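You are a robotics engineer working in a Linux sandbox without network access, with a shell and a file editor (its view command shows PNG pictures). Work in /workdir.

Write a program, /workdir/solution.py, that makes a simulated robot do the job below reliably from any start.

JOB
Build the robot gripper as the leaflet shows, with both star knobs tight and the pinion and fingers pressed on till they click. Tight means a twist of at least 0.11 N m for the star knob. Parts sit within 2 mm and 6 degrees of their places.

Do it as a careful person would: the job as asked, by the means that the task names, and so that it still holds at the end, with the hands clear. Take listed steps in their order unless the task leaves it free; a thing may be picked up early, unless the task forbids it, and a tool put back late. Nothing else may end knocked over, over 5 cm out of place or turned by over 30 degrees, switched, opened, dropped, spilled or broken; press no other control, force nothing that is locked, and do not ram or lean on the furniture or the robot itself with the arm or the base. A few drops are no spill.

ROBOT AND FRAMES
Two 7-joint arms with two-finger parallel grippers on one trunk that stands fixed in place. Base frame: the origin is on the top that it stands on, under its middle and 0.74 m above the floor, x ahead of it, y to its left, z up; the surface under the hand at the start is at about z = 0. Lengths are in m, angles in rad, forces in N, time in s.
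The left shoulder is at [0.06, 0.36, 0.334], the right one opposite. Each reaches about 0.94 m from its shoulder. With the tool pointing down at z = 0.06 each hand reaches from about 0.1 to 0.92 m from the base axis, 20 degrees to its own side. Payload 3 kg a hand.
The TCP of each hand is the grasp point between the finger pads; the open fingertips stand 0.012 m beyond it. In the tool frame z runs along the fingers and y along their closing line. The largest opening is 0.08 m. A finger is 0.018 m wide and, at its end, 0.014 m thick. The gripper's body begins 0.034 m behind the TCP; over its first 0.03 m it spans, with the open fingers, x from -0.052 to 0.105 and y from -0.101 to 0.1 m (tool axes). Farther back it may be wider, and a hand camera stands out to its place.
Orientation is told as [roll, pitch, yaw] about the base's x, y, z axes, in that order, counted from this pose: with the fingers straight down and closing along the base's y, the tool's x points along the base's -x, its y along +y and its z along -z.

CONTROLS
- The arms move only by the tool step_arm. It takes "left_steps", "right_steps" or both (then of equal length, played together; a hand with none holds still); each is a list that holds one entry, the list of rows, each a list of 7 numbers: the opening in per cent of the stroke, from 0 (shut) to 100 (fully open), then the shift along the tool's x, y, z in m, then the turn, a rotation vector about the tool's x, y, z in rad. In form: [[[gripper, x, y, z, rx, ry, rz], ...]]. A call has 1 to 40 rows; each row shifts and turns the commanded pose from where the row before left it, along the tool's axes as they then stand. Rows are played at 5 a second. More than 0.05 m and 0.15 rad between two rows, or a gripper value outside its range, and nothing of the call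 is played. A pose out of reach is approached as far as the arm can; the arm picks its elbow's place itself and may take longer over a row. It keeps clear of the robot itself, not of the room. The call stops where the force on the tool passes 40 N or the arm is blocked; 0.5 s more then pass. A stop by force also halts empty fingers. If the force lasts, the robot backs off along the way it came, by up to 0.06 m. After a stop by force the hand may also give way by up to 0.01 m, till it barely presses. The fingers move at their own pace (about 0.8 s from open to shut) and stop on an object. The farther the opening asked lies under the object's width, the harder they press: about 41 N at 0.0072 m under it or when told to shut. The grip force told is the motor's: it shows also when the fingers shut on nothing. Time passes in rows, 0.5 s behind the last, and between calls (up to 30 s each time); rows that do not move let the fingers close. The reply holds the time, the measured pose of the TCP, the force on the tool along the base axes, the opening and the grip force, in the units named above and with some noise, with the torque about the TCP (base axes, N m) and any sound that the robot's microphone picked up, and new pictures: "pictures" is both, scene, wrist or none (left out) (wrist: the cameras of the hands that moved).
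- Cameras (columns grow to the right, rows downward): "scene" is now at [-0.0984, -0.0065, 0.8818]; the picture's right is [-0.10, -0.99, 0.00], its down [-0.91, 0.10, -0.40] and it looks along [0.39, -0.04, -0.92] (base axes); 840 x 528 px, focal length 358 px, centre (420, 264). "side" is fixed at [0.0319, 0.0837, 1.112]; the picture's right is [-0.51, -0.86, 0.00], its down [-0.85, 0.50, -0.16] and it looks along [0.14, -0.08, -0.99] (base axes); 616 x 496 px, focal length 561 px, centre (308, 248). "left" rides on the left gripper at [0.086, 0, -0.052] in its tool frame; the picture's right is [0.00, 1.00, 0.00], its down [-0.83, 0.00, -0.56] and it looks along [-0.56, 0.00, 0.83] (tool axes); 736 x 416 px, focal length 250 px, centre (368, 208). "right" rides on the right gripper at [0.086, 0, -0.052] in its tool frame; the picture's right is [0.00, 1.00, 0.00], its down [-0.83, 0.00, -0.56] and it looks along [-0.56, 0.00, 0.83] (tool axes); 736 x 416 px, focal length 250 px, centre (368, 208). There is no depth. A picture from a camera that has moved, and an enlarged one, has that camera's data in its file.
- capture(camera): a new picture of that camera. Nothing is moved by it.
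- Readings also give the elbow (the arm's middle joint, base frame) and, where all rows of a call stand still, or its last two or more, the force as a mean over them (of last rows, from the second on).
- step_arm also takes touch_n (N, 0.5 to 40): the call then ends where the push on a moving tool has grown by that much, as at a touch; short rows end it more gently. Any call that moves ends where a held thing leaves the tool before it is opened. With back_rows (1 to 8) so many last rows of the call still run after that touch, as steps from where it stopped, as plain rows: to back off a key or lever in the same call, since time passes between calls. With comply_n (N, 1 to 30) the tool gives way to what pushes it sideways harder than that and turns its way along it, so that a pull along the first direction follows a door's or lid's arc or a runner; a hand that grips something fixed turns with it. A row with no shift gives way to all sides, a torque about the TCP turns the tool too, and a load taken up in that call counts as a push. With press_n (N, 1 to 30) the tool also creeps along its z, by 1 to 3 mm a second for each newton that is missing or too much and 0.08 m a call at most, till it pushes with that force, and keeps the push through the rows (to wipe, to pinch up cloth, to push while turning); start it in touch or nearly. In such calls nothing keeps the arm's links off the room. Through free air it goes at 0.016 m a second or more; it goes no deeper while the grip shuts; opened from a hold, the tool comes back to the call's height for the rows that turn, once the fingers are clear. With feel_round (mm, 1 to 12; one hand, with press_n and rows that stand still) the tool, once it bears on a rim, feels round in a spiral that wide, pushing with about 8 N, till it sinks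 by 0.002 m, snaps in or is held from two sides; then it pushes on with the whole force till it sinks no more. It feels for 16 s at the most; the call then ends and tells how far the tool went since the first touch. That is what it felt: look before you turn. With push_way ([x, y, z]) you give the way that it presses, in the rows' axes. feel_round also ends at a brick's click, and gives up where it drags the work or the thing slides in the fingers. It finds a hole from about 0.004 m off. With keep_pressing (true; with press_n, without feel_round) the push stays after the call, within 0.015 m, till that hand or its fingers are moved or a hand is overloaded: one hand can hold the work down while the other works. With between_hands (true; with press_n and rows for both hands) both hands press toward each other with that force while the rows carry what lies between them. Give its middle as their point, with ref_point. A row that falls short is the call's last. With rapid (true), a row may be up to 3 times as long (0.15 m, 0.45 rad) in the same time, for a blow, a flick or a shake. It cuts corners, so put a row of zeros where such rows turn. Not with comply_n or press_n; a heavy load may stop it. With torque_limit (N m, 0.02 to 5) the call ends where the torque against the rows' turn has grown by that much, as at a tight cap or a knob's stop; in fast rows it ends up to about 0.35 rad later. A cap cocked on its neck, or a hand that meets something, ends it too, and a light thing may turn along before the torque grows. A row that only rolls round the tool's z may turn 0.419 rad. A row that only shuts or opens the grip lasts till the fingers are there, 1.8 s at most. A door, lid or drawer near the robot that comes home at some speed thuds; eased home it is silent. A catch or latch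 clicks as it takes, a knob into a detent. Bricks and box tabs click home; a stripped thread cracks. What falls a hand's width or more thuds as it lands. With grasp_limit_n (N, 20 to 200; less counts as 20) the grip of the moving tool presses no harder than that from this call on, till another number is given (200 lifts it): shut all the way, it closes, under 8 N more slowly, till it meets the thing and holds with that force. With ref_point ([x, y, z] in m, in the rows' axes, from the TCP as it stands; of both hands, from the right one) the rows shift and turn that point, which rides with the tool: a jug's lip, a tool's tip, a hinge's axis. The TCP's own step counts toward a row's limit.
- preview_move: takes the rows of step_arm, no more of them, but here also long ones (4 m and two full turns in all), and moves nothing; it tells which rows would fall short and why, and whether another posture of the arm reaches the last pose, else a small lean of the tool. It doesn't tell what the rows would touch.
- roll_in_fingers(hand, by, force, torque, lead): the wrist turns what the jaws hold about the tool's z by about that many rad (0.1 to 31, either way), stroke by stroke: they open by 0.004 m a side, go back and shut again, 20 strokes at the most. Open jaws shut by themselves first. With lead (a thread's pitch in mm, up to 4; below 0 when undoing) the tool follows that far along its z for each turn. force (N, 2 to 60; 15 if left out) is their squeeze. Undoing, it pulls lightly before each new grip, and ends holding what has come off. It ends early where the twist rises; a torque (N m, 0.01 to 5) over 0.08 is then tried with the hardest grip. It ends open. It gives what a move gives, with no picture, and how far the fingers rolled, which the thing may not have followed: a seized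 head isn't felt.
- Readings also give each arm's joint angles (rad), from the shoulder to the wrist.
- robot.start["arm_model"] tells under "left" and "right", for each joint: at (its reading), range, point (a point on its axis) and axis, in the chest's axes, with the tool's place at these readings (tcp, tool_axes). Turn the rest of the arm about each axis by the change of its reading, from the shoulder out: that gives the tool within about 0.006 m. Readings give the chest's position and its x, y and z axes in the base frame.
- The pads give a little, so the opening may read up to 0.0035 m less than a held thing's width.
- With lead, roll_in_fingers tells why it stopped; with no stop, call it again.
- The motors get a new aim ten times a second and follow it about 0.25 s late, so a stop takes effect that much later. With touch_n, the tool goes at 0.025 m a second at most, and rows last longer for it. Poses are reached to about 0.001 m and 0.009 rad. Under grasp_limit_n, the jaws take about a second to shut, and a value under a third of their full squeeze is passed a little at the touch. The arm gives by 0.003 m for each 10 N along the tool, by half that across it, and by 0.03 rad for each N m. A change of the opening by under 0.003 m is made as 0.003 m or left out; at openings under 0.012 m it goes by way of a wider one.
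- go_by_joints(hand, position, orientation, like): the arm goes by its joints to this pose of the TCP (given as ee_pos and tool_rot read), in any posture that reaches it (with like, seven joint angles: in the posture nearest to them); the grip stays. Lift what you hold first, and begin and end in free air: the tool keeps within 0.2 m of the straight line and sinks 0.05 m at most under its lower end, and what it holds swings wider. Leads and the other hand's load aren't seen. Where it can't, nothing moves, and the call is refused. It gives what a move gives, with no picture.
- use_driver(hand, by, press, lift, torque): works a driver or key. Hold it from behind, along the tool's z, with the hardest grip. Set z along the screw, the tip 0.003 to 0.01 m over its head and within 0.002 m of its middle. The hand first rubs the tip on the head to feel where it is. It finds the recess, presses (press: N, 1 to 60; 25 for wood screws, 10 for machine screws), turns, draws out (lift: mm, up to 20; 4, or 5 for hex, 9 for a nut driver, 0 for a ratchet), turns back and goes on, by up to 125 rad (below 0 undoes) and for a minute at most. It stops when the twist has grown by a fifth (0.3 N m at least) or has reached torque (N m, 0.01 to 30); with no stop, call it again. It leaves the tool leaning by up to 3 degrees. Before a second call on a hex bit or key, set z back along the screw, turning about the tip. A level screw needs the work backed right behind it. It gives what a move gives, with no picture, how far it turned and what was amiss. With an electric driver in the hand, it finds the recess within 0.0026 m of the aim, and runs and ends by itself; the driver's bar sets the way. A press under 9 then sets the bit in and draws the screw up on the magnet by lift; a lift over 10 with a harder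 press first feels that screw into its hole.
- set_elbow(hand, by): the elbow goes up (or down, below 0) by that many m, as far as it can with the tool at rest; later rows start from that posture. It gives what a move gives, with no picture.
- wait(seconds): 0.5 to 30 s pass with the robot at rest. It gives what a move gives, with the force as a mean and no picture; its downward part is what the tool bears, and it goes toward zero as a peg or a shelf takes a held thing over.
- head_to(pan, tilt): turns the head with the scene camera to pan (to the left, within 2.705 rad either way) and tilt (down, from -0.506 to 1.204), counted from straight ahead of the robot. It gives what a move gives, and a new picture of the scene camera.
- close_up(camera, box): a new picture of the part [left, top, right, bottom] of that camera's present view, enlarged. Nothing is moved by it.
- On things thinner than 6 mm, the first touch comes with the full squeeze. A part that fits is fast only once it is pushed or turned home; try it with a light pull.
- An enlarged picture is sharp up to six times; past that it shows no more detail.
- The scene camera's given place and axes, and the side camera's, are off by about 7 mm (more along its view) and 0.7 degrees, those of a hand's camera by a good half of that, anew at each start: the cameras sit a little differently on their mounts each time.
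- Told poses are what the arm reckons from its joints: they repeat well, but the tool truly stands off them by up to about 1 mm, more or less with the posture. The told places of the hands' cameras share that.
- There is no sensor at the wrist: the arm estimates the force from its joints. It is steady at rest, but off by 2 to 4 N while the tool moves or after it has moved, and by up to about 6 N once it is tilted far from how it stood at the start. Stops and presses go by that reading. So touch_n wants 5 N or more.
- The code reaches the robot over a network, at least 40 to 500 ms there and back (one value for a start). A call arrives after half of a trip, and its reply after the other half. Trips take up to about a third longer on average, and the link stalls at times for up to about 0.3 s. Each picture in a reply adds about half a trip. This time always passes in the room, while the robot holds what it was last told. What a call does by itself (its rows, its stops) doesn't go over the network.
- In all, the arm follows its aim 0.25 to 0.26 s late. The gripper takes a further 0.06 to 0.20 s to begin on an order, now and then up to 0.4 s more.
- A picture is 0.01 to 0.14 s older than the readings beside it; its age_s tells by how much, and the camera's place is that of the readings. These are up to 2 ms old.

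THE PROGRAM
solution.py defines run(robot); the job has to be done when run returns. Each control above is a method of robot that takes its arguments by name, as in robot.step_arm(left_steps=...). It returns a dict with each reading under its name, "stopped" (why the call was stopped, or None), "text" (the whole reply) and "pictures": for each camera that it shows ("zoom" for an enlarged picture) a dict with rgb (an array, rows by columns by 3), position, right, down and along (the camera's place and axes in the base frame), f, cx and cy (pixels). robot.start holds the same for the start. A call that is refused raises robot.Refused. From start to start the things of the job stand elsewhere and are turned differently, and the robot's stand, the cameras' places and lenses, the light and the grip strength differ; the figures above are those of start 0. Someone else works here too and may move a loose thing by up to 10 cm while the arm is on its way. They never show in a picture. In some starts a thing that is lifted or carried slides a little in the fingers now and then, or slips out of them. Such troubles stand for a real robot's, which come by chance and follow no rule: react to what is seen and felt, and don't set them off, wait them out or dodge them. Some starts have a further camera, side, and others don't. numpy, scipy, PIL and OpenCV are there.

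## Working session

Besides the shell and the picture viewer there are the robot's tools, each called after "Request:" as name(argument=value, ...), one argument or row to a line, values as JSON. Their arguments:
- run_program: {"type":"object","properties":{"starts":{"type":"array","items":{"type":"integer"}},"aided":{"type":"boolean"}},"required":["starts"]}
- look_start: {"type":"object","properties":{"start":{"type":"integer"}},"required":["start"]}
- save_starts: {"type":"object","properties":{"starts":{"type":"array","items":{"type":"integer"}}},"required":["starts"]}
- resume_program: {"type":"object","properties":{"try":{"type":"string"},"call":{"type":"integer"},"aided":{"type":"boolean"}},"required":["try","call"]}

Start 0 reads:
time: 0.0
left_ee_pos: [0.6105, 0.2169, 0.3092]
left_tool_rot: [0.0, 0.0, 0.0]
left_contact_force: [0.0, 0.0, 0.0]
left_ft_torque: [0.0, 0.0, 0.0]
left_grip_width: 0.08
left_grasp_force: 0.0
left_joint angles: [0.182, 0.084, 0.075, 2.025, -0.007, 1.033, 0.26]
left_elbow: [0.1659, 0.3338, 0.642]
right_ee_pos: [0.53, -0.1947, 0.2769]
right_tool_rot: [0.0, 0.0, 0.0]
right_contact_force: [0.0, 0.0, 0.0]
right_ft_torque: [0.0, 0.0, 0.0]
right_grip_width: 0.08
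right_grasp_force: 0.1
right_joint angles: [0.255, -0.08, 0.084, 2.314, 0.009, 0.908, 0.332]
right_elbow: [0.1129, -0.3391, 0.6561]
chest position: [0.0, -0.0001, 0.334]
chest axes: [[1.0, 0.0004, 0.0], [-0.0004, 1.0, 0.0], [0.0, 0.0, 1.0]]
head pan, tilt: [-0.105, 1.162]
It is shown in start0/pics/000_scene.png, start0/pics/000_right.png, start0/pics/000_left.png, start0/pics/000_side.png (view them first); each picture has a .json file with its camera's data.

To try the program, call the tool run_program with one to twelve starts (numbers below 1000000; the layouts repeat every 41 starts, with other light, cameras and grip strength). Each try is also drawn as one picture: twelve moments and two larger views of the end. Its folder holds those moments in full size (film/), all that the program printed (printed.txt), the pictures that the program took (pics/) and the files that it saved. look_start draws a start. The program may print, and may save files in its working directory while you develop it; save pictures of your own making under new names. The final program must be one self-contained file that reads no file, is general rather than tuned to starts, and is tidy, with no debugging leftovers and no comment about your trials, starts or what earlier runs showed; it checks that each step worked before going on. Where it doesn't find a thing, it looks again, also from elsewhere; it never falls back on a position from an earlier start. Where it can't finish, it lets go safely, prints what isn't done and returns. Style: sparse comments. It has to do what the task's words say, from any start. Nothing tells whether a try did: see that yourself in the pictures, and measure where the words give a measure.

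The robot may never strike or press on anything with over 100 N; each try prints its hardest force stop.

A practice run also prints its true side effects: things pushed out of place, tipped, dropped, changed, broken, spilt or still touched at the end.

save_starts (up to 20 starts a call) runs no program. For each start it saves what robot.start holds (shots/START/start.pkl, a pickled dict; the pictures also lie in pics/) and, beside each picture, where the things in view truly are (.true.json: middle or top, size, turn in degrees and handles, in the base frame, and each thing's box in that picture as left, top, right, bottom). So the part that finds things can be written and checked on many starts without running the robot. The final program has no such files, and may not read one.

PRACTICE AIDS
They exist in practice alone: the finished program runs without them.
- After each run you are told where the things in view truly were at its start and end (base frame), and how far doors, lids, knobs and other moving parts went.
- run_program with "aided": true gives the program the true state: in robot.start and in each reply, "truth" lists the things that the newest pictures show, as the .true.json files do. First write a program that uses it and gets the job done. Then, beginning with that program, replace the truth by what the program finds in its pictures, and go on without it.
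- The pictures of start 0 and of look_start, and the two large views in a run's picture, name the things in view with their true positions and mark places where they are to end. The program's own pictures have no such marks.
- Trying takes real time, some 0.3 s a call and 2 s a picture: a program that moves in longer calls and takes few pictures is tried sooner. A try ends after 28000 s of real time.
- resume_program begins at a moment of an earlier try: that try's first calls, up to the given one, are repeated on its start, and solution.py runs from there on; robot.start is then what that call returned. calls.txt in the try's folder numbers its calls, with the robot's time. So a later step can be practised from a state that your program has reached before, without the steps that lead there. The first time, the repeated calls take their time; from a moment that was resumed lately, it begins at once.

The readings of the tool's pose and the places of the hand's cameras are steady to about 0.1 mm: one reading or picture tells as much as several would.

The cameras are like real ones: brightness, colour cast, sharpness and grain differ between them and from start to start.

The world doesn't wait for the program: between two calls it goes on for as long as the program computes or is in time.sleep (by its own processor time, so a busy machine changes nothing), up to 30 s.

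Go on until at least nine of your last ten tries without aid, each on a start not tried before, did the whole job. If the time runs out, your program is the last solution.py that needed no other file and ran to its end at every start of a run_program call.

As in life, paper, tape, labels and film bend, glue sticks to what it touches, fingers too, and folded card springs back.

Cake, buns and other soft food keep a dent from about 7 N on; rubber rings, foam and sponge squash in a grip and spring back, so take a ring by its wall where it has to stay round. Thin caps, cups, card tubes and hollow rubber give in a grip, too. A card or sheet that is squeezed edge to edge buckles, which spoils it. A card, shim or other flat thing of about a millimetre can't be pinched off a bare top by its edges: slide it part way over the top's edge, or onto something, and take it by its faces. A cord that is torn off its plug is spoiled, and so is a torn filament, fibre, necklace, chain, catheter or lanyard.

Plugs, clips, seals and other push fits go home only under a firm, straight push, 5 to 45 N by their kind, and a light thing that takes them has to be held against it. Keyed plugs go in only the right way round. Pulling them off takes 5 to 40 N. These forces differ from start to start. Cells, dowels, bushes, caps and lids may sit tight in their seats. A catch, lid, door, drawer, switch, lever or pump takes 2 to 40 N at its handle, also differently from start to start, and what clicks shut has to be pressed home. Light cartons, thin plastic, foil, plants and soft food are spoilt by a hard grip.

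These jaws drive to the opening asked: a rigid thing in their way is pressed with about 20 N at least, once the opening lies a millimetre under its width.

```bash
cd /workdir; ls -laR . | head -50; nproc; free -g; python3 -c "import sys, numpy, scipy, cv2; print(sys.version, numpy.__version__, scipy.__version__, cv2.__version__)"
```

```text
.:
total 16
drwxr-xr-x  4 agent agent 4096 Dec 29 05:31 .
drwxr-xr-x 22 root  root  4096 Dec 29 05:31 ..
drwxr-xr-x  2 agent agent 4096 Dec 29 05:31 pics
drwxr-xr-x  3 agent agent 4096 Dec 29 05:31 start0

./pics:
total 8
drwxr-xr-x 2 agent agent 4096 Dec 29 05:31 .
drwxr-xr-x 4 agent agent 4096 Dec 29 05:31 ..

./start0:
total 12
drwxr-xr-x 3 agent agent 4096 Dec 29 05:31 .
drwxr-xr-x 4 agent agent 4096 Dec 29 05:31 ..
drwxr-xr-x 2 agent agent 4096 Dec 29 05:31 pics

./start0/pics:
total 1824
drwxr-xr-x 2 agent agent   4096 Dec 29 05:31 .
drwxr-xr-x 3 agent agent   4096 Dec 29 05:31 ..
-rw-r--r-- 1 agent agent    196 Jan  1  1970 000_left.json
-rw-r--r-- 1 agent agent 411664 Jan  1  1970 000_left.png
-rw-r--r-- 1 agent agent    197 Jan  1  1970 000_right.json
-rw-r--r-- 1 agent agent 399604 Jan  1  1970 000_right.png
-rw-r--r-- 1 agent agent    201 Jan  1  1970 000_scene.json
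-rw-r--r-- 1 agent agent 573539 Jan  1  1970 000_scene.png
-rw-r--r-- 1 agent agent    198 Jan  1  1970 000_side.json
-rw-r--r-- 1 agent agent 446632 Jan  1  1970 000_side.png
2
               total        used        free      shared  buff/cache   available
Mem:               3           0           3           0           0           3
Swap:              0           0           0
3.13.15 (main, Aug  5 2026, 12:25:43) [GCC 15.3.0] 2.3.5 1.16.1 4.12.0
```

View /workdir/start0/pics/000_scene.png

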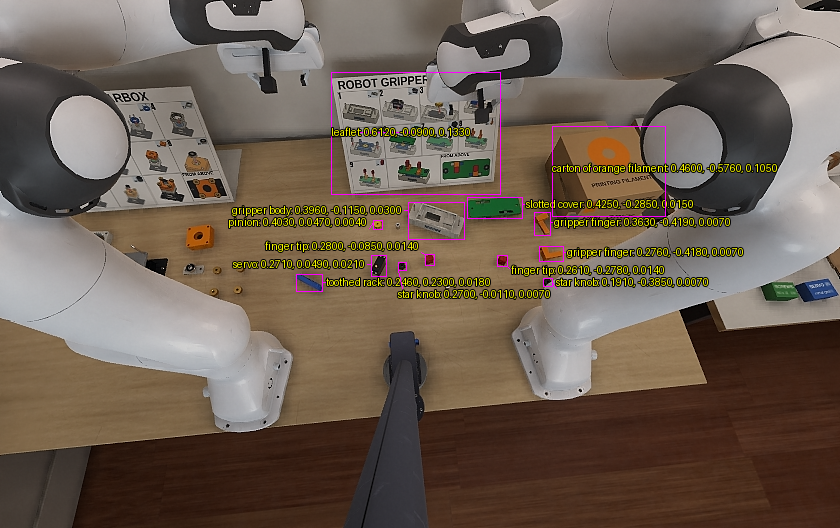

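View /workdir/start0/pics/000_right.png

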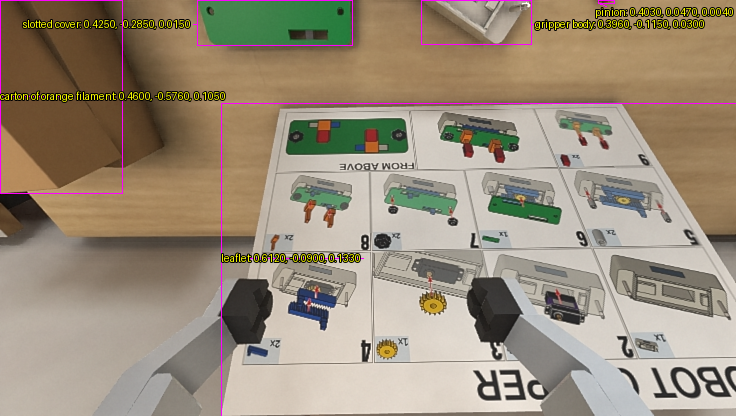

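View /workdir/start0/pics/000_left.png

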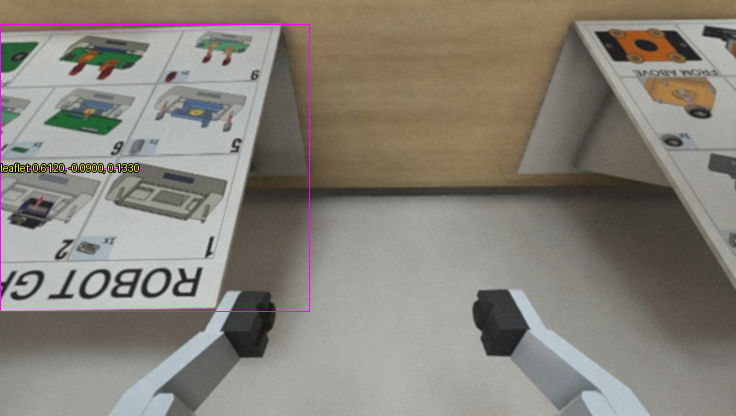

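View /workdir/start0/pics/000_side.png

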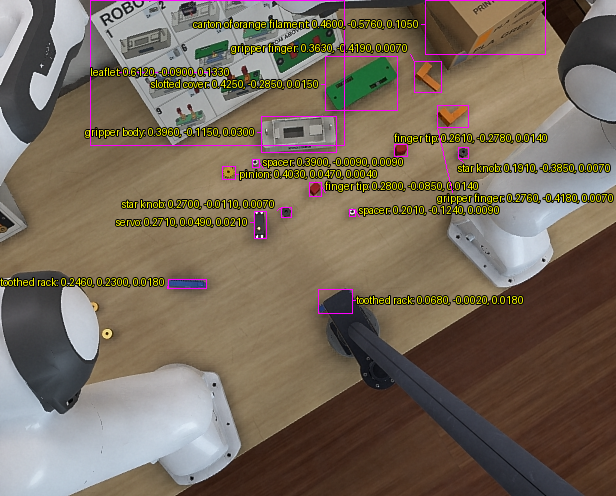

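Request:
save_starts(
  starts=[0,1,2,3,4,5,6,7,8,9,10,11,12,13,14,15,16,17,18,19],
)

```text
shots/0: start.pkl, pics/000_scene.true.json, pics/000_right.true.json, pics/000_left.true.json, pics/000_side.true.json
shots/1: start.pkl, pics/000_scene.true.json, pics/000_right.true.json, pics/000_left.true.json, pics/000_side.true.json
shots/2: start.pkl, pics/000_scene.true.json, pics/000_right.true.json, pics/000_left.true.json, pics/000_side.true.json
shots/3: start.pkl, pics/000_scene.true.json, pics/000_right.true.json, pics/000_left.true.json, pics/000_side.true.json
shots/4: start.pkl, pics/000_scene.true.json, pics/000_right.true.json, pics/000_left.true.json, pics/000_side.true.json
shots/5: start.pkl, pics/000_scene.true.json, pics/000_right.true.json, pics/000_left.true.json, pics/000_side.true.json
shots/6: start.pkl, pics/000_scene.true.json, pics/000_right.true.json, pics/000_left.true.json, pics/000_side.true.json
shots/7: start.pkl, pics/000_scene.true.json, pics/000_right.true.json, pics/000_left.true.json, pics/000_side.true.json
shots/8: start.pkl, pics/000_scene.true.json, pics/000_right.true.json, pics/000_left.true.json, pics/000_side.true.json
shots/9: start.pkl, pics/000_scene.true.json, pics/000_right.true.json, pics/000_left.true.json, pics/000_side.true.json
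shots/10: start.pkl, pics/000_scene.true.json, pics/000_right.true.json, pics/000_left.true.json, pics/000_side.true.json
shots/11: start.pkl, pics/000_scene.true.json, pics/000_right.true.json, pics/000_left.true.json, pics/000_side.true.json
shots/12: start.pkl, pics/000_scene.true.json, pics/000_right.true.json, pics/000_left.true.json, pics/000_side.true.json
shots/13: start.pkl, pics/000_scene.true.json, pics/000_right.true.json, pics/000_left.true.json, pics/000_side.true.json
shots/14: start.pkl, pics/000_scene.true.json, pics/000_right.true.json, pics/000_left.true.json, pics/000_side.true.json
shots/15: start.pkl, pics/000_scene.true.json, pics/000_right.true.json, pics/000_left.true.json, pics/000_side.true.json
shots/16: start.pkl, pics/000_scene.true.json, pics/000_right.true.json, pics/000_left.true.json, pics/000_side.true.json
shots/17: start.pkl, pics/000_scene.true.json, pics/000_right.true.json, pics/000_left.true.json, pics/000_side.true.json
shots/18: start.pkl, pics/000_scene.true.json, pics/000_right.true.json, pics/000_left.true.json, pics/000_side.true.json
shots/19: start.pkl, pics/000_scene.true.json, pics/000_right.true.json, pics/000_left.true.json, pics/000_side.true.json
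```

```bash
cd /workdir; cat start0/pics/*.json; ls -R shots | head -40
```

```text
{"position": [0.5249, 0.2183, 0.3597], "right": [-0.0008, 1.0, 0.0015], "down": [0.8274, -0.0001, 0.5615], "along": [0.5615, 0.0016, -0.8274], "f": 249.5, "cx": 368.0, "cy": 208.0, "age_s": 0.047}{"position": [0.4434, -0.1944, 0.3291], "right": [-0.0009, 1.0, 0.0015], "down": [0.8276, -0.0001, 0.5613], "along": [0.5613, 0.0018, -0.8276], "f": 249.5, "cx": 368.0, "cy": 208.0, "age_s": 0.043}{"position": [-0.0984, -0.0065, 0.8818], "right": [-0.1039, -0.9946, 0.0], "down": [-0.9128, 0.0954, -0.3971], "along": [0.3949, -0.0413, -0.9178], "f": 358.1, "cx": 420.0, "cy": 264.0, "age_s": 0.048}{"position": [0.0319, 0.0837, 1.112], "right": [-0.5113, -0.8594, 0.0], "down": [-0.8478, 0.5043, -0.1641], "along": [0.1411, -0.0839, -0.9864], "f": 561.4, "cx": 308.0, "cy": 248.0, "age_s": 0.046}shots:
0
1
10
11
12
13
14
15
16
17
18
19
2
3
4
5
6
7
8
9

shots/0:
pics
start.pkl

shots/0/pics:
000_left.json
000_left.png
000_left.true.json
000_right.json
000_right.png
000_right.true.json
000_scene.json
000_scene.png
000_scene.true.json
000_side.json
000_side.png
000_side.true.json
```

Request:
save_starts(
  starts=[20,21,22,23,24,25,26,27,28,29,30,31,32,33,34,35,36,37,38,39],
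)

```text
shots/20: start.pkl, pics/000_scene.true.json, pics/000_right.true.json, pics/000_left.true.json, pics/000_side.true.json
shots/21: start.pkl, pics/000_scene.true.json, pics/000_right.true.json, pics/000_left.true.json, pics/000_side.true.json
shots/22: start.pkl, pics/000_scene.true.json, pics/000_right.true.json, pics/000_left.true.json, pics/000_side.true.json
shots/23: start.pkl, pics/000_scene.true.json, pics/000_right.true.json, pics/000_left.true.json, pics/000_side.true.json
shots/24: start.pkl, pics/000_scene.true.json, pics/000_right.true.json, pics/000_left.true.json, pics/000_side.true.json
shots/25: start.pkl, pics/000_scene.true.json, pics/000_right.true.json, pics/000_left.true.json, pics/000_side.true.json
shots/26: start.pkl, pics/000_scene.true.json, pics/000_right.true.json, pics/000_left.true.json, pics/000_side.true.json
shots/27: start.pkl, pics/000_scene.true.json, pics/000_right.true.json, pics/000_left.true.json, pics/000_side.true.json
shots/28: start.pkl, pics/000_scene.true.json, pics/000_right.true.json, pics/000_left.true.json, pics/000_side.true.json
shots/29: start.pkl, pics/000_scene.true.json, pics/000_right.true.json, pics/000_left.true.json, pics/000_side.true.json
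shots/30: start.pkl, pics/000_scene.true.json, pics/000_right.true.json, pics/000_left.true.json, pics/000_side.true.json
shots/31: start.pkl, pics/000_scene.true.json, pics/000_right.true.json, pics/000_left.true.json, pics/000_side.true.json
shots/32: start.pkl, pics/000_scene.true.json, pics/000_right.true.json, pics/000_left.true.json, pics/000_side.true.json
shots/33: start.pkl, pics/000_scene.true.json, pics/000_right.true.json, pics/000_left.true.json, pics/000_side.true.json
shots/34: start.pkl, pics/000_scene.true.json, pics/000_right.true.json, pics/000_left.true.json, pics/000_side.true.json
shots/35: start.pkl, pics/000_scene.true.json, pics/000_right.true.json, pics/000_left.true.json, pics/000_side.true.json
shots/36: start.pkl, pics/000_scene.true.json, pics/000_right.true.json, pics/000_left.true.json, pics/000_side.true.json
shots/37: start.pkl, pics/000_scene.true.json, pics/000_right.true.json, pics/000_left.true.json, pics/000_side.true.json
shots/38: start.pkl, pics/000_scene.true.json, pics/000_right.true.json, pics/000_left.true.json, pics/000_side.true.json
shots/39: start.pkl, pics/000_scene.true.json, pics/000_right.true.json, pics/000_left.true.json, pics/000_side.true.json
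```

```bash
cd /workdir; cat shots/0/pics/000_side.true.json; echo; python3 -c "
import pickle
d=pickle.load(open('shots/0/start.pkl','rb'))
for k,v in d.items():
    if k=='pictures':
        for c,p in v.items(): print(c,{a:(b if a!='rgb' else b.shape) for a,b in p.items()})
    else: print(k,repr(v))
"
```

```text
{"time_s": 0.0, "things": [{"name": "gripper body", "centre": [0.396, -0.115, 0.03], "size": [0.148, 0.056, 0.06], "yaw": -116.0, "tilt": 0, "foot_top_z": [0.0, 0.06], "box": [261, 116, 336, 152]}, {"name": "servo", "centre": [0.271, 0.049, 0.021], "size": [0.054, 0.02, 0.041], "yaw": 151.0, "tilt": 0, "foot_top_z": [0.0, 0.041], "box": [254, 211, 266, 238]}, {"name": "slotted cover", "centre": [0.425, -0.285, 0.015], "size": [0.148, 0.056, 0.005], "yaw": -90.0, "tilt": 0, "foot_top_z": [0.012, 0.017], "box": [325, 56, 397, 110]}, {"name": "toothed rack", "centre": [0.246, 0.23, 0.018], "size": [0.072, 0.013, 0.036], "yaw": -123.0, "tilt": 0, "foot_top_z": [0.0, 0.036], "box": [168, 279, 206, 288]}, {"name": "spacer", "centre": [0.201, -0.124, 0.009], "size": [0.012, 0.012, 0.018], "yaw": 68.0, "tilt": 0, "foot_top_z": [0.0, 0.018], "box": [349, 209, 355, 216]}, {"name": "finger tip", "centre": [0.261, -0.278, 0.014], "size": [0.015, 0.021, 0.028], "yaw": -22.0, "tilt": 0, "foot_top_z": [0.0, 0.028], "box": [394, 144, 407, 156]}, {"name": "toothed rack", "centre": [0.068, -0.002, 0.018], "size": [0.072, 0.013, 0.036], "yaw": -91.0, "tilt": 0, "foot_top_z": [0.0, 0.036], "box": [318, 289, 352, 313]}, {"name": "spacer", "centre": [0.39, -0.009, 0.009], "size": [0.012, 0.012, 0.018], "yaw": 119.0, "tilt": 0, "foot_top_z": [0.0, 0.018], "box": [252, 159, 259, 167]}, {"name": "finger tip", "centre": [0.28, -0.085, 0.014], "size": [0.015, 0.021, 0.028], "yaw": -166.0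, "tilt": 0, "foot_top_z": [0.0, 0.028], "box": [309, 182, 321, 196]}, {"name": "pinion", "centre": [0.403, 0.047, 0.004], "size": [0.027, 0.027, 0.008], "yaw": 137.0, "tilt": 0, "foot_top_z": [0.0, 0.008], "box": [222, 166, 235, 179]}, {"name": "star knob", "centre": [0.191, -0.385, 0.007], "size": [0.02, 0.02, 0.013], "yaw": -120.0, "tilt": 0, "foot_top_z": [0.0, 0.013], "box": [458, 147, 468, 158]}, {"name": "gripper finger", "centre": [0.276, -0.418, 0.007], "size": [0.017, 0.034, 0.056], "yaw": -81.0, "tilt": 97, "foot_top_z": [-0.005, 0.019], "box": [437, 105, 468, 127]}, {"name": "star knob", "centre": [0.27, -0.011, 0.007], "size": [0.02, 0.02, 0.013], "yaw": 101.0, "tilt": 0, "foot_top_z": [0.0, 0.013], "box": [281, 207, 291, 217]}, {"name": "gripper finger", "centre": [0.363, -0.419, 0.007], "size": [0.017, 0.034, 0.056], "yaw": -159.0, "tilt": 97, "foot_top_z": [-0.005, 0.019], "box": [414, 61, 441, 92]}, {"name": "leaflet", "centre": [0.612, -0.09, 0.133], "size": [0.42, 0.193, 0.265], "yaw": -89.0, "tilt": 0, "foot_top_z": [0.0, 0.265], "box": [90, 0, 344, 145]}, {"name": "carton of orange filament", "centre": [0.46, -0.576, 0.105], "size": [0.21, 0.21, 0.07], "yaw": -85.0, "tilt": 0, "foot_top_z": [0.07, 0.14], "box": [425, 0, 545, 54]}]}
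stopped None
text 'time: 0.0\nleft_ee_pos: [0.6105, 0.2169, 0.3092]\nleft_tool_rot: [0.0, 0.0, 0.0]\nleft_contact_force: [0.0, 0.0, 0.0]\nleft_ft_torque: [0.0, 0.0, 0.0]\nleft_grip_width: 0.08\nleft_grasp_force: 0.0\nleft_joint angles: [0.182, 0.084, 0.075, 2.025, -0.007, 1.033, 0.26]\nleft_elbow: [0.1659, 0.3338, 0.642]\nright_ee_pos: [0.53, -0.1947, 0.2769]\nright_tool_rot: [0.0, 0.0, 0.0]\nright_contact_force: [0.0, 0.0, 0.0]\nright_ft_torque: [0.0, 0.0, 0.0]\nright_grip_width: 0.08\nright_grasp_force: 0.1\nright_joint angles: [0.255, -0.08, 0.084, 2.314, 0.009, 0.908, 0.332]\nright_elbow: [0.1129, -0.3391, 0.6561]\nchest position: [0.0, -0.0001, 0.334]\nchest axes: [[1.0, 0.0004, 0.0], [-0.0004, 1.0, 0.0], [0.0, 0.0, 1.0]]\nhead pan, tilt: [-0.105, 1.162]'
time 0.0
left_ee_pos [0.6105, 0.2169, 0.3092]
left_tool_rot [0.0, 0.0, 0.0]
left_contact_force [0.0, 0.0, 0.0]
left_ft_torque [0.0, 0.0, 0.0]
left_grip_width 0.08
left_grasp_force 0.0
left_joint angles [0.182, 0.084, 0.075, 2.025, -0.007, 1.033, 0.26]
left_elbow [0.1659, 0.3338, 0.642]
right_ee_pos [0.53, -0.1947, 0.2769]
right_tool_rot [0.0, 0.0, 0.0]
right_contact_force [0.0, 0.0, 0.0]
right_ft_torque [0.0, 0.0, 0.0]
right_grip_width 0.08
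right_grasp_force 0.1
right_joint angles [0.255, -0.08, 0.084, 2.314, 0.009, 0.908, 0.332]
right_elbow [0.1129, -0.3391, 0.6561]
chest position [0.0, -0.0001, 0.334]
chest axes [[1.0, 0.0004, 0.0], [-0.0004, 1.0, 0.0], [0.0, 0.0, 1.0]]
head pan, tilt [-0.105, 1.162]
scene {'position': array([-0.0984, -0.0065,  0.8818]), 'right': array([-0.1039, -0.9946,  0.    ]), 'down': array([-0.9128,  0.0954, -0.3971]), 'along': array([ 0.3949, -0.0413, -0.9178]), 'f': 358.1, 'cx': 420.0, 'cy': 264.0, 'age_s': 0.048, 'rgb': (528, 840, 3)}
right {'position': array([ 0.4434, -0.1944,  0.3291]), 'right': array([-9.0e-04,  1.0e+00,  1.5e-03]), 'down': array([ 8.276e-01, -1.000e-04,  5.613e-01]), 'along': array([ 0.5613,  0.0018, -0.8276]), 'f': 249.5, 'cx': 368.0, 'cy': 208.0, 'age_s': 0.043, 'rgb': (416, 736, 3)}
left {'position': array([0.5249, 0.2183, 0.3597]), 'right': array([-8.0e-04,  1.0e+00,  1.5e-03]), 'down': array([ 8.274e-01, -1.000e-04,  5.615e-01]), 'along': array([ 0.5615,  0.0016, -0.8274]), 'f': 249.5, 'cx': 368.0, 'cy': 208.0, 'age_s': 0.047, 'rgb': (416, 736, 3)}
side {'position': array([0.0319, 0.0837, 1.112 ]), 'right': array([-0.5113, -0.8594,  0.    ]), 'down': array([-0.8478,  0.5043, -0.1641]), 'along': array([ 0.1411, -0.0839, -0.9864]), 'f': 561.4, 'cx': 308.0, 'cy': 248.0, 'age_s': 0.046, 'rgb': (496, 616, 3)}
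arm_model {'left': {'at': [0.18099, 0.08465, 0.07505, 2.02423, -0.00716, 1.03254, 0.2597], 'range': [[-2.86234, 2.86234], [-1.72788, 1.72788], [-2.86234, 2.86234], [0.10472, 3.03687], [-2.86234, 2.86234], [-0.57596, 3.12414], [-3.64774, 2.07694]], 'point': [[0.06, 0.36, 0.0], [0.06, 0.36, 0.0], [0.0863, 0.3552, 0.3149], [0.1658, 0.3343, 0.308], [0.5255, 0.2395, 0.1821], [0.5255, 0.2395, 0.1821], [0.6106, 0.2168, 0.0751]], 'axis': [[0.0, 0.0, -1.0], [0.18, 0.9837, 0.0], [-0.0832, 0.0152, -0.9964], [0.253, 0.9674, -0.0063], [-0.83, 0.2204, 0.5123], [0.2565, 0.9665, -0.0003], [-0.0003, 0.0003, 1.0]], 'slides': [False, False, False, False, False, False, False], 'tcp': [0.6107, 0.2168, -0.0249], 'tool_axes': [[-1.0, -0.0003, -0.0003], [-0.0003, 1.0, -0.0003], [0.0003, -0.0003, -1.0]]}, 'right': {'at': [0.25395, -0.08063, 0.08325, 2.31466, 0.00803, 0.90722, 0.33161], 'range': [[-2.86234, 2.86234], [-1.72788, 1.72788], [-2.86234, 2.86234], [0.10472, 3.03687], [-2.86234, 2.86234], [-0.57596, 3.12414], [-3.64774, 2.07694]], 'point': [[0.06, -0.36, 0.0], [0.06, -0.36, 0.0], [0.0354, -0.3664, 0.315], [0.1129, -0.3392, 0.3216], [0.4468, -0.2234, 0.1502], [0.4468, -0.2234, 0.1502], [0.53, -0.1947, 0.0432]], 'axis': [[0.0, 0.0, 1.0], [-0.2513, 0.9679, 0.0], [-0.078, -0.0203, 0.9967], [-0.3307, 0.9437, -0.0067], [0.7449, 0.2566, -0.6158], [-0.326, 0.9454, -0.0003], [0.0003, -0.0003, -1.0]], 'slides': [False, False, False, False, False, False, False], 'tcp': [0.5301, -0.1948, -0.0568], 'tool_axes': [[-1.0, -0.0004, -0.0003], [-0.0004, 1.0, -0.0003], [0.0003, -0.0003, -1.0]]}}
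```

Request:
save_starts(
  starts=[40,41,42,82],
)

```text
shots/40: start.pkl, pics/000_scene.true.json, pics/000_right.true.json, pics/000_left.true.json, pics/000_side.true.json
shots/41: start.pkl, pics/000_scene.true.json, pics/000_right.true.json, pics/000_left.true.json, pics/000_side.true.json
shots/42: start.pkl, pics/000_scene.true.json, pics/000_right.true.json, pics/000_left.true.json, pics/000_side.true.json
shots/82: start.pkl, pics/000_scene.true.json, pics/000_right.true.json, pics/000_left.true.json, pics/000_side.true.json
```

```bash
cd /workdir; cat > montage.py <<'E'
import cv2, numpy as np, sys
def mont(files, out, cols, scale=1.0, crop=None):
    ims=[]
    for f in files:
        im=cv2.imread(f)
        if crop: im=im[crop[1]:crop[3],crop[0]:crop[2]]
        im=cv2.resize(im,None,fx=scale,fy=scale,interpolation=cv2.INTER_AREA if scale<1 else cv2.INTER_CUBIC)
        cv2.putText(im,f[-28:],(3,14),0,0.45,(0,255,255),1)
        ims.append(im)
    h=max(i.shape[0] for i in ims); w=max(i.shape[1] for i in ims)
    rows=(len(ims)+cols-1)//cols
    M=np.zeros((rows*h,cols*w,3),np.uint8)
    for k,i in enumerate(ims):
        M[k//cols*h:k//cols*h+i.shape[0],k%cols*w:k%cols*w+i.shape[1]]=i
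    cv2.imwrite(out,M)
if __name__=='__main__':
    mont(sys.argv[4:],sys.argv[1],int(sys.argv[2]),float(sys.argv[3]))
E
mkdir -p v; python3 montage.py v/m1.png 3 0.75 $(for i in 1 2 3 4 5 6 7 8 9; do echo shots/$i/pics/000_scene.png; done)
```

```text
(no output)
```

View /workdir/v/m1.png

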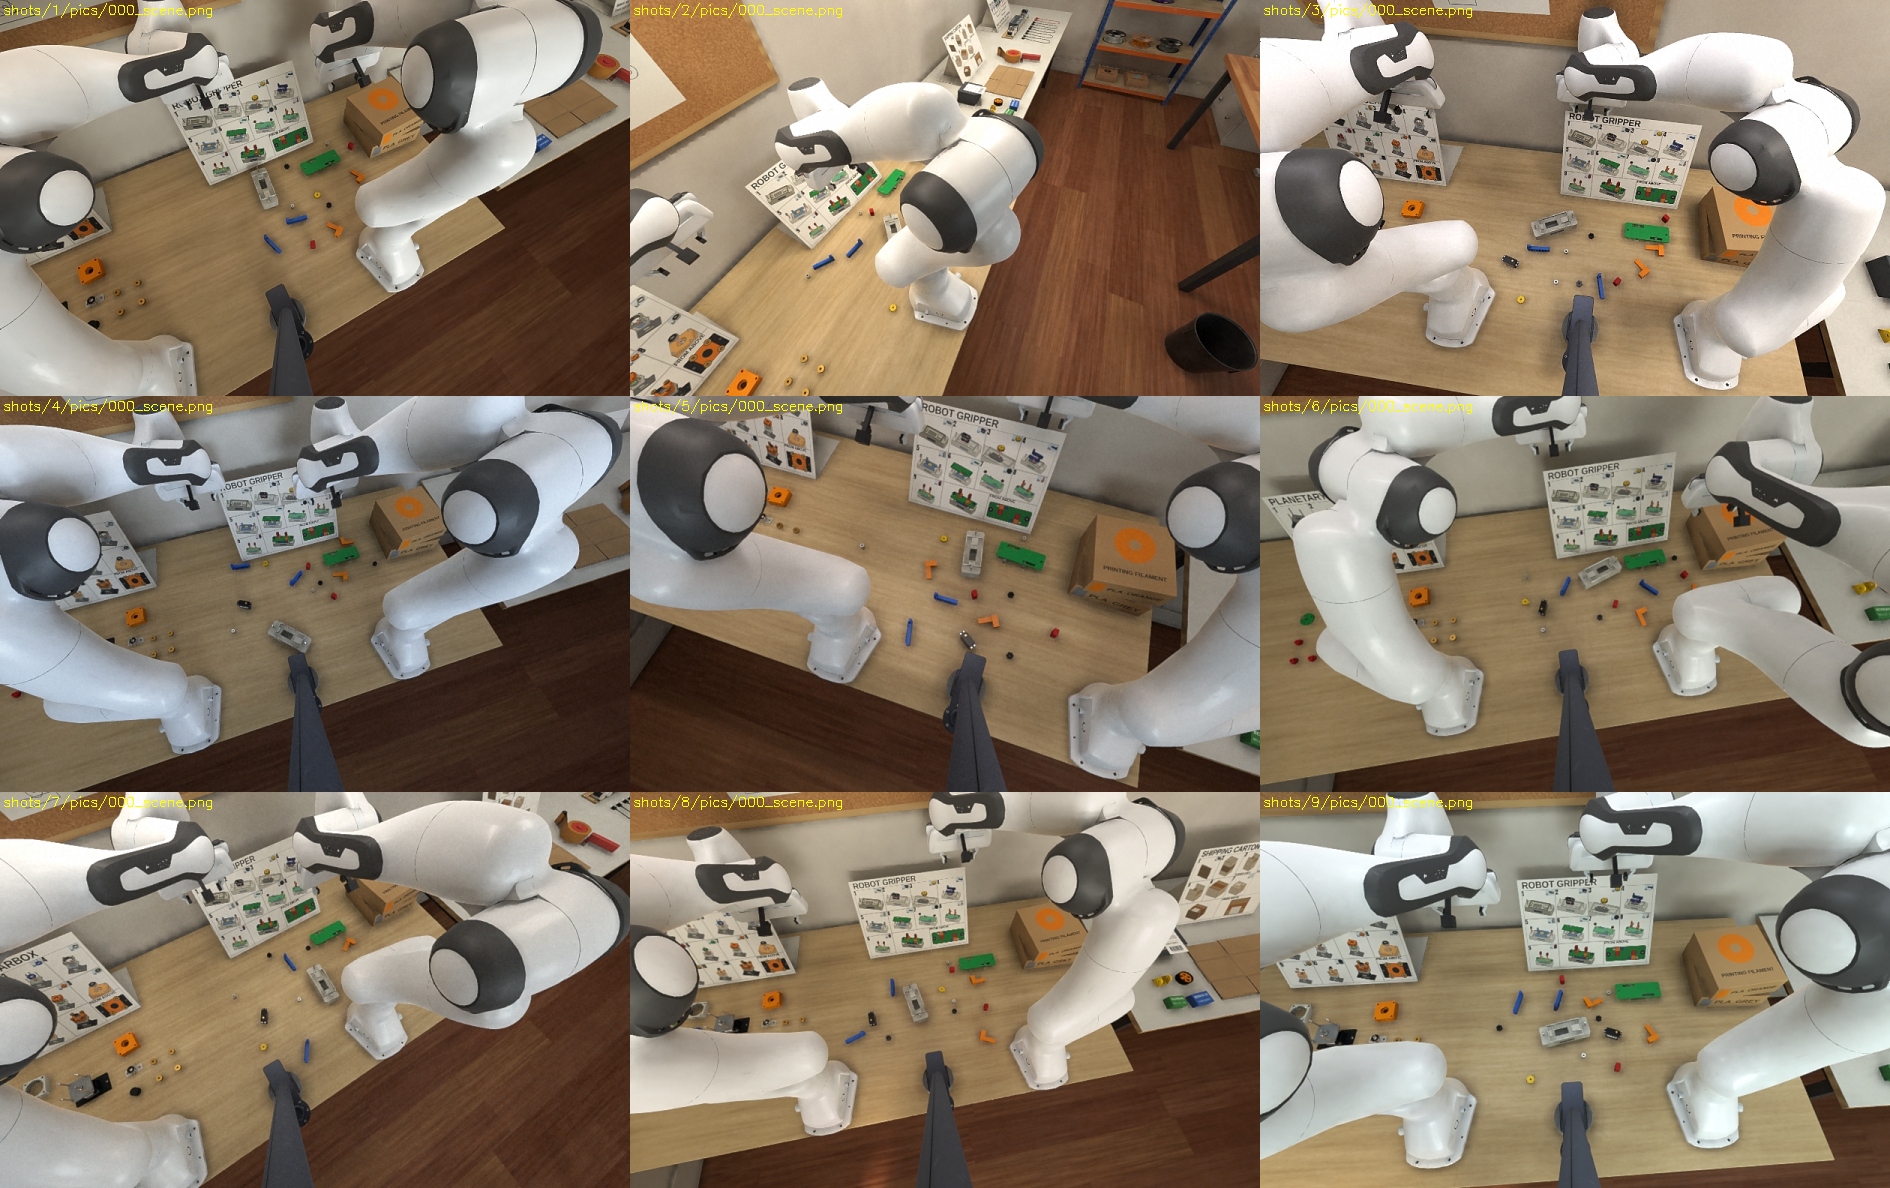

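```bash
cd /workdir; cat > truth.py <<'E'
import json, glob, pickle, numpy as np
def things(s):
    out=[]
    for f in sorted(glob.glob(f'/workdir/shots/{s}/pics/*.true.json')):
        for t in json.load(open(f))['things']:
            if not any(o['name']==t['name'] and o['centre']==t['centre'] for o in out): out.append(t)
    return out
def start(s): return pickle.load(open(f'/workdir/shots/{s}/start.pkl','rb'))
E
python3 -c "
from truth import *
import collections
by=collections.defaultdict(list)
for s in list(range(43))+[82]:
    for t in things(s): by[t['name']].append((s,t))
for n,l in by.items():
    c=np.array([t['centre'] for s,t in l])
    print(n,len(l),c.min(0),c.max(0),set(tuple(t['size']) for s,t in l),set(t['tilt'] for s,t in l), set(k for s,t in l for k in t))
for s in list(range(43))+[82]:
    d=start(s)
    T=things(s)
    g=lambda n:[(t['centre'][:2],t['yaw']) for t in T if t['name']==n]
    print(s,len(T),'body',g('gripper body'),'cov',g('slotted cover'),'leaf',g('leaflet'),'cart',g('carton of orange filament'),'side' in d['pictures'])
"; python3 -c "
from truth import *
import matplotlib
" 
```

```text
gripper body 44 [ 0.09  -0.503  0.03 ] [0.419 0.244 0.03 ] {(0.148, 0.056, 0.06)} {0} {'name', 'size', 'foot_top_z', 'box', 'yaw', 'centre', 'tilt'}
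servo 44 [ 0.028 -0.629  0.021] [0.49  0.403 0.021] {(0.054, 0.02, 0.041)} {0} {'name', 'size', 'foot_top_z', 'box', 'yaw', 'centre', 'tilt'}
slotted cover 44 [ 0.321 -0.725  0.015] [ 0.435 -0.048  0.015] {(0.148, 0.056, 0.005)} {0} {'name', 'size', 'foot_top_z', 'box', 'yaw', 'centre', 'tilt'}
toothed rack 88 [ 0.036 -0.386  0.018] [0.525 0.415 0.018] {(0.072, 0.013, 0.036)} {0} {'name', 'size', 'foot_top_z', 'box', 'yaw', 'centre', 'tilt'}
spacer 87 [ 0.082 -0.525  0.009] [0.505 0.433 0.009] {(0.012, 0.012, 0.018)} {0} {'name', 'size', 'foot_top_z', 'box', 'yaw', 'centre', 'tilt'}
finger tip 88 [ 0.092 -0.692  0.014] [0.569 0.109 0.014] {(0.015, 0.021, 0.028)} {0} {'name', 'size', 'foot_top_z', 'box', 'yaw', 'centre', 'tilt'}
pinion 44 [ 0.057 -0.266  0.004] [0.488 0.345 0.004] {(0.027, 0.027, 0.008)} {0} {'name', 'size', 'foot_top_z', 'box', 'yaw', 'centre', 'tilt'}
star knob 88 [ 0.053 -0.613  0.007] [0.497 0.239 0.007] {(0.02, 0.02, 0.013)} {0} {'name', 'size', 'foot_top_z', 'box', 'yaw', 'centre', 'tilt'}
gripper finger 88 [ 0.011 -0.787  0.007] [0.499 0.2   0.008] {(0.017, 0.034, 0.056)} {97, 92} {'name', 'size', 'foot_top_z', 'box', 'yaw', 'centre', 'tilt'}
leaflet 45 [ 0.508 -0.538  0.133] [0.635 0.76  0.133] {(0.42, 0.193, 0.265)} {0} {'name', 'size', 'foot_top_z', 'box', 'yaw', 'centre', 'tilt'}
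carton of orange filament 26 [ 0.41  -0.726  0.105] [ 0.46  -0.326  0.105] {(0.21, 0.21, 0.07)} {0} {'name', 'size', 'foot_top_z', 'box', 'yaw', 'centre', 'tilt'}
gearbox cover 4 [0.35  0.075 0.012] [0.4   0.625 0.012] {(0.06, 0.06, 0.023)} {0} {'name', 'size', 'foot_top_z', 'box', 'yaw', 'centre', 'tilt'}
thumb nut 12 [0.25  0.36  0.007] [0.3   0.66  0.007] {(0.02, 0.02, 0.013)} {0} {'name', 'size', 'foot_top_z', 'box', 'yaw', 'centre', 'tilt'}
carton of grey filament 2 [ 0.46  -0.62   0.035] [ 0.46  -0.57   0.035] {(0.21, 0.21, 0.07)} {0} {'name', 'size', 'foot_top_z', 'yaw', 'centre', 'tilt'}
0 16 body [([0.396, -0.115], -116.0)] cov [([0.425, -0.285], -90.0)] leaf [([0.612, -0.09], -89.0)] cart [([0.46, -0.576], -85.0)] True
1 16 body [([0.419, -0.108], 174.0)] cov [([0.425, -0.335], -90.0)] leaf [([0.624, -0.15], -90.0)] cart [([0.46, -0.626], -85.0)] True
2 16 body [([0.283, -0.503], 133.0)] cov [([0.433, -0.725], -93.0)] leaf [([0.605, -0.538], -95.0)] cart [] True
3 16 body [([0.308, 0.126], -63.0)] cov [([0.325, -0.185], -90.0)] leaf [([0.532, -0.083], -91.0), ([0.509, 0.76], -90.0)] cart [] True
4 16 body [([0.158, 0.004], -135.0)] cov [([0.427, -0.284], -90.0)] leaf [([0.624, -0.1], -90.0)] cart [([0.46, -0.576], -85.0)] True
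5 16 body [([0.392, 0.094], 10.0)] cov [([0.435, -0.049], -93.0)] leaf [([0.624, 0.15], -90.0)] cart [([0.46, -0.326], -85.0)] True
6 16 body [([0.349, -0.149], 111.0)] cov [([0.379, -0.32], -87.0)] leaf [([0.539, -0.213], -88.0)] cart [([0.41, -0.626], -85.0)] True
7 16 body [([0.242, -0.289], -4.0)] cov [([0.425, -0.435], -90.0)] leaf [([0.629, -0.259], -88.0)] cart [([0.46, -0.726], -85.0)] True
8 16 body [([0.286, 0.038], 11.0)] cov [([0.425, -0.235], -90.0)] leaf [([0.623, -0.012], -90.0)] cart [] True
9 16 body [([0.243, 0.012], -79.0)] cov [([0.375, -0.235], -90.0)] leaf [([0.577, -0.082], -89.0)] cart [] True
10 16 body [([0.36, -0.068], 119.0)] cov [([0.425, -0.235], -90.0)] leaf [([0.611, 0.029], -96.0)] cart [([0.46, -0.526], -85.0)] True
11 16 body [([0.248, 0.244], -86.0)] cov [([0.425, -0.135], -90.0)] leaf [([0.624, 0.004], -90.0)] cart [] True
12 16 body [([0.246, -0.062], -164.0)] cov [([0.425, -0.185], -90.0)] leaf [([0.631, 0.009], -91.0)] cart [] True
13 16 body [([0.12, 0.172], -2.0)] cov [([0.375, -0.185], -90.0)] leaf [([0.582, 0.0], -90.0)] cart [] True
14 16 body [([0.251, -0.272], -116.0)] cov [([0.378, -0.283], -86.0)] leaf [([0.582, -0.139], -91.0)] cart [([0.41, -0.576], -85.0)] True
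15 16 body [([0.133, -0.066], -168.0)] cov [([0.381, -0.198], -87.0)] leaf [([0.577, -0.01], -90.0)] cart [] True
16 16 body [([0.32, -0.05], -90.0)] cov [([0.425, -0.235], -90.0)] leaf [([0.613, -0.032], -89.0)] cart [([0.46, -0.526], -85.0)] True
17 16 body [([0.263, -0.423], -69.0)] cov [([0.426, -0.324], -90.0)] leaf [([0.615, -0.124], -91.0)] cart [([0.46, -0.626], -85.0)] True
18 16 body [([0.267, 0.053], 1.0)] cov [([0.425, -0.135], -90.0)] leaf [([0.587, 0.173], -91.0)] cart [([0.46, -0.426], -85.0)] True
19 16 body [([0.409, 0.183], -128.0)] cov [([0.434, -0.048], -89.0)] leaf [([0.624, 0.152], -89.0)] cart [] True
20 16 body [([0.227, 0.202], 130.0)] cov [([0.425, -0.135], -90.0)] leaf [([0.615, -0.04], -92.0)] cart [] True
21 16 body [([0.241, -0.191], 87.0)] cov [([0.433, -0.124], -89.0)] leaf [([0.635, 0.059], -90.0)] cart [([0.46, -0.426], -85.0)] True
22 16 body [([0.143, -0.067], -169.0)] cov [([0.382, -0.297], -90.0)] leaf [([0.575, -0.033], -90.0)] cart [([0.41, -0.576], -85.0)] True
23 16 body [([0.313, -0.098], -10.0)] cov [([0.425, -0.235], -90.0)] leaf [([0.62, -0.051], -90.0)] cart [([0.46, -0.526], -85.0)] True
24 16 body [([0.147, 0.16], -132.0)] cov [([0.432, -0.124], -91.0)] leaf [([0.589, -0.07], -93.0)] cart [] True
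25 16 body [([0.403, -0.102], -5.0)] cov [([0.423, -0.233], -92.0)] leaf [([0.625, -0.076], -88.0)] cart [([0.46, -0.526], -85.0)] True
26 16 body [([0.235, 0.212], 85.0)] cov [([0.425, -0.335], -90.0)] leaf [([0.624, -0.15], -90.0)] cart [([0.46, -0.626], -85.0)] True
27 16 body [([0.189, 0.042], -7.0)] cov [([0.425, -0.135], -90.0)] leaf [([0.624, 0.05], -90.0)] cart [] True
28 16 body [([0.304, 0.157], 73.0)] cov [([0.321, -0.235], -91.0)] leaf [([0.533, -0.083], -90.0), ([0.508, 0.71], -90.0)] cart [] True
29 16 body [([0.287, 0.095], -57.0)] cov [([0.428, -0.335], -96.0)] leaf [([0.614, -0.183], -90.0)] cart [] True
30 16 body [([0.335, -0.086], -90.0)] cov [([0.435, -0.273], -92.0)] leaf [([0.615, -0.039], -87.0)] cart [([0.46, -0.576], -85.0)] True
31 16 body [([0.373, -0.03], 154.0)] cov [([0.425, -0.235], -90.0)] leaf [([0.626, -0.092], -91.0)] cart [([0.46, -0.526], -85.0)] True
32 16 body [([0.363, 0.178], 51.0)] cov [([0.427, -0.149], -86.0)] leaf [([0.624, 0.025], -90.0)] cart [] True
33 16 body [([0.09, 0.113], -98.0)] cov [([0.42, -0.123], -85.0)] leaf [([0.608, 0.085], -89.0)] cart [] True
34 16 body [([0.302, -0.005], -172.0)] cov [([0.43, -0.123], -92.0)] leaf [([0.627, 0.064], -90.0)] cart [] True
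35 16 body [([0.159, 0.006], -42.0)] cov [([0.42, -0.135], -86.0)] leaf [([0.634, 0.056], -90.0)] cart [([0.46, -0.426], -85.0)] True
36 16 body [([0.275, 0.218], -89.0)] cov [([0.425, -0.135], -90.0)] leaf [([0.624, 0.05], -90.0)] cart [] True
37 16 body [([0.277, -0.094], -105.0)] cov [([0.375, -0.135], -90.0)] leaf [([0.564, -0.038], -89.0)] cart [([0.41, -0.426], -85.0)] True
38 16 body [([0.101, -0.168], 72.0)] cov [([0.425, -0.335], -90.0)] leaf [([0.581, -0.186], -85.0)] cart [([0.46, -0.626], -85.0)] True
39 16 body [([0.312, -0.108], 84.0)] cov [([0.425, -0.285], -90.0)] leaf [] cart [([0.46, -0.576], -85.0)] True
40 16 body [([0.192, -0.142], -12.0)] cov [([0.425, -0.285], -90.0)] leaf [([0.609, -0.08], -91.0)] cart [([0.46, -0.576], -85.0)] True
41 16 body [([0.396, -0.115], -116.0)] cov [([0.425, -0.285], -90.0)] leaf [([0.612, -0.091], -89.0)] cart [([0.46, -0.576], -85.0)] True
42 16 body [([0.419, -0.108], 174.0)] cov [([0.425, -0.335], -90.0)] leaf [([0.624, -0.15], -90.0)] cart [([0.46, -0.626], -85.0)] True
82 16 body [([0.396, -0.115], -116.0)] cov [([0.425, -0.285], -90.0)] leaf [([0.612, -0.091], -89.0)] cart [([0.46, -0.576], -85.0)] TrueTraceback (most recent call last):
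  File "<string>", line 3, in <module>
    import matplotlib
ModuleNotFoundError: No module named 'matplotlib'
```

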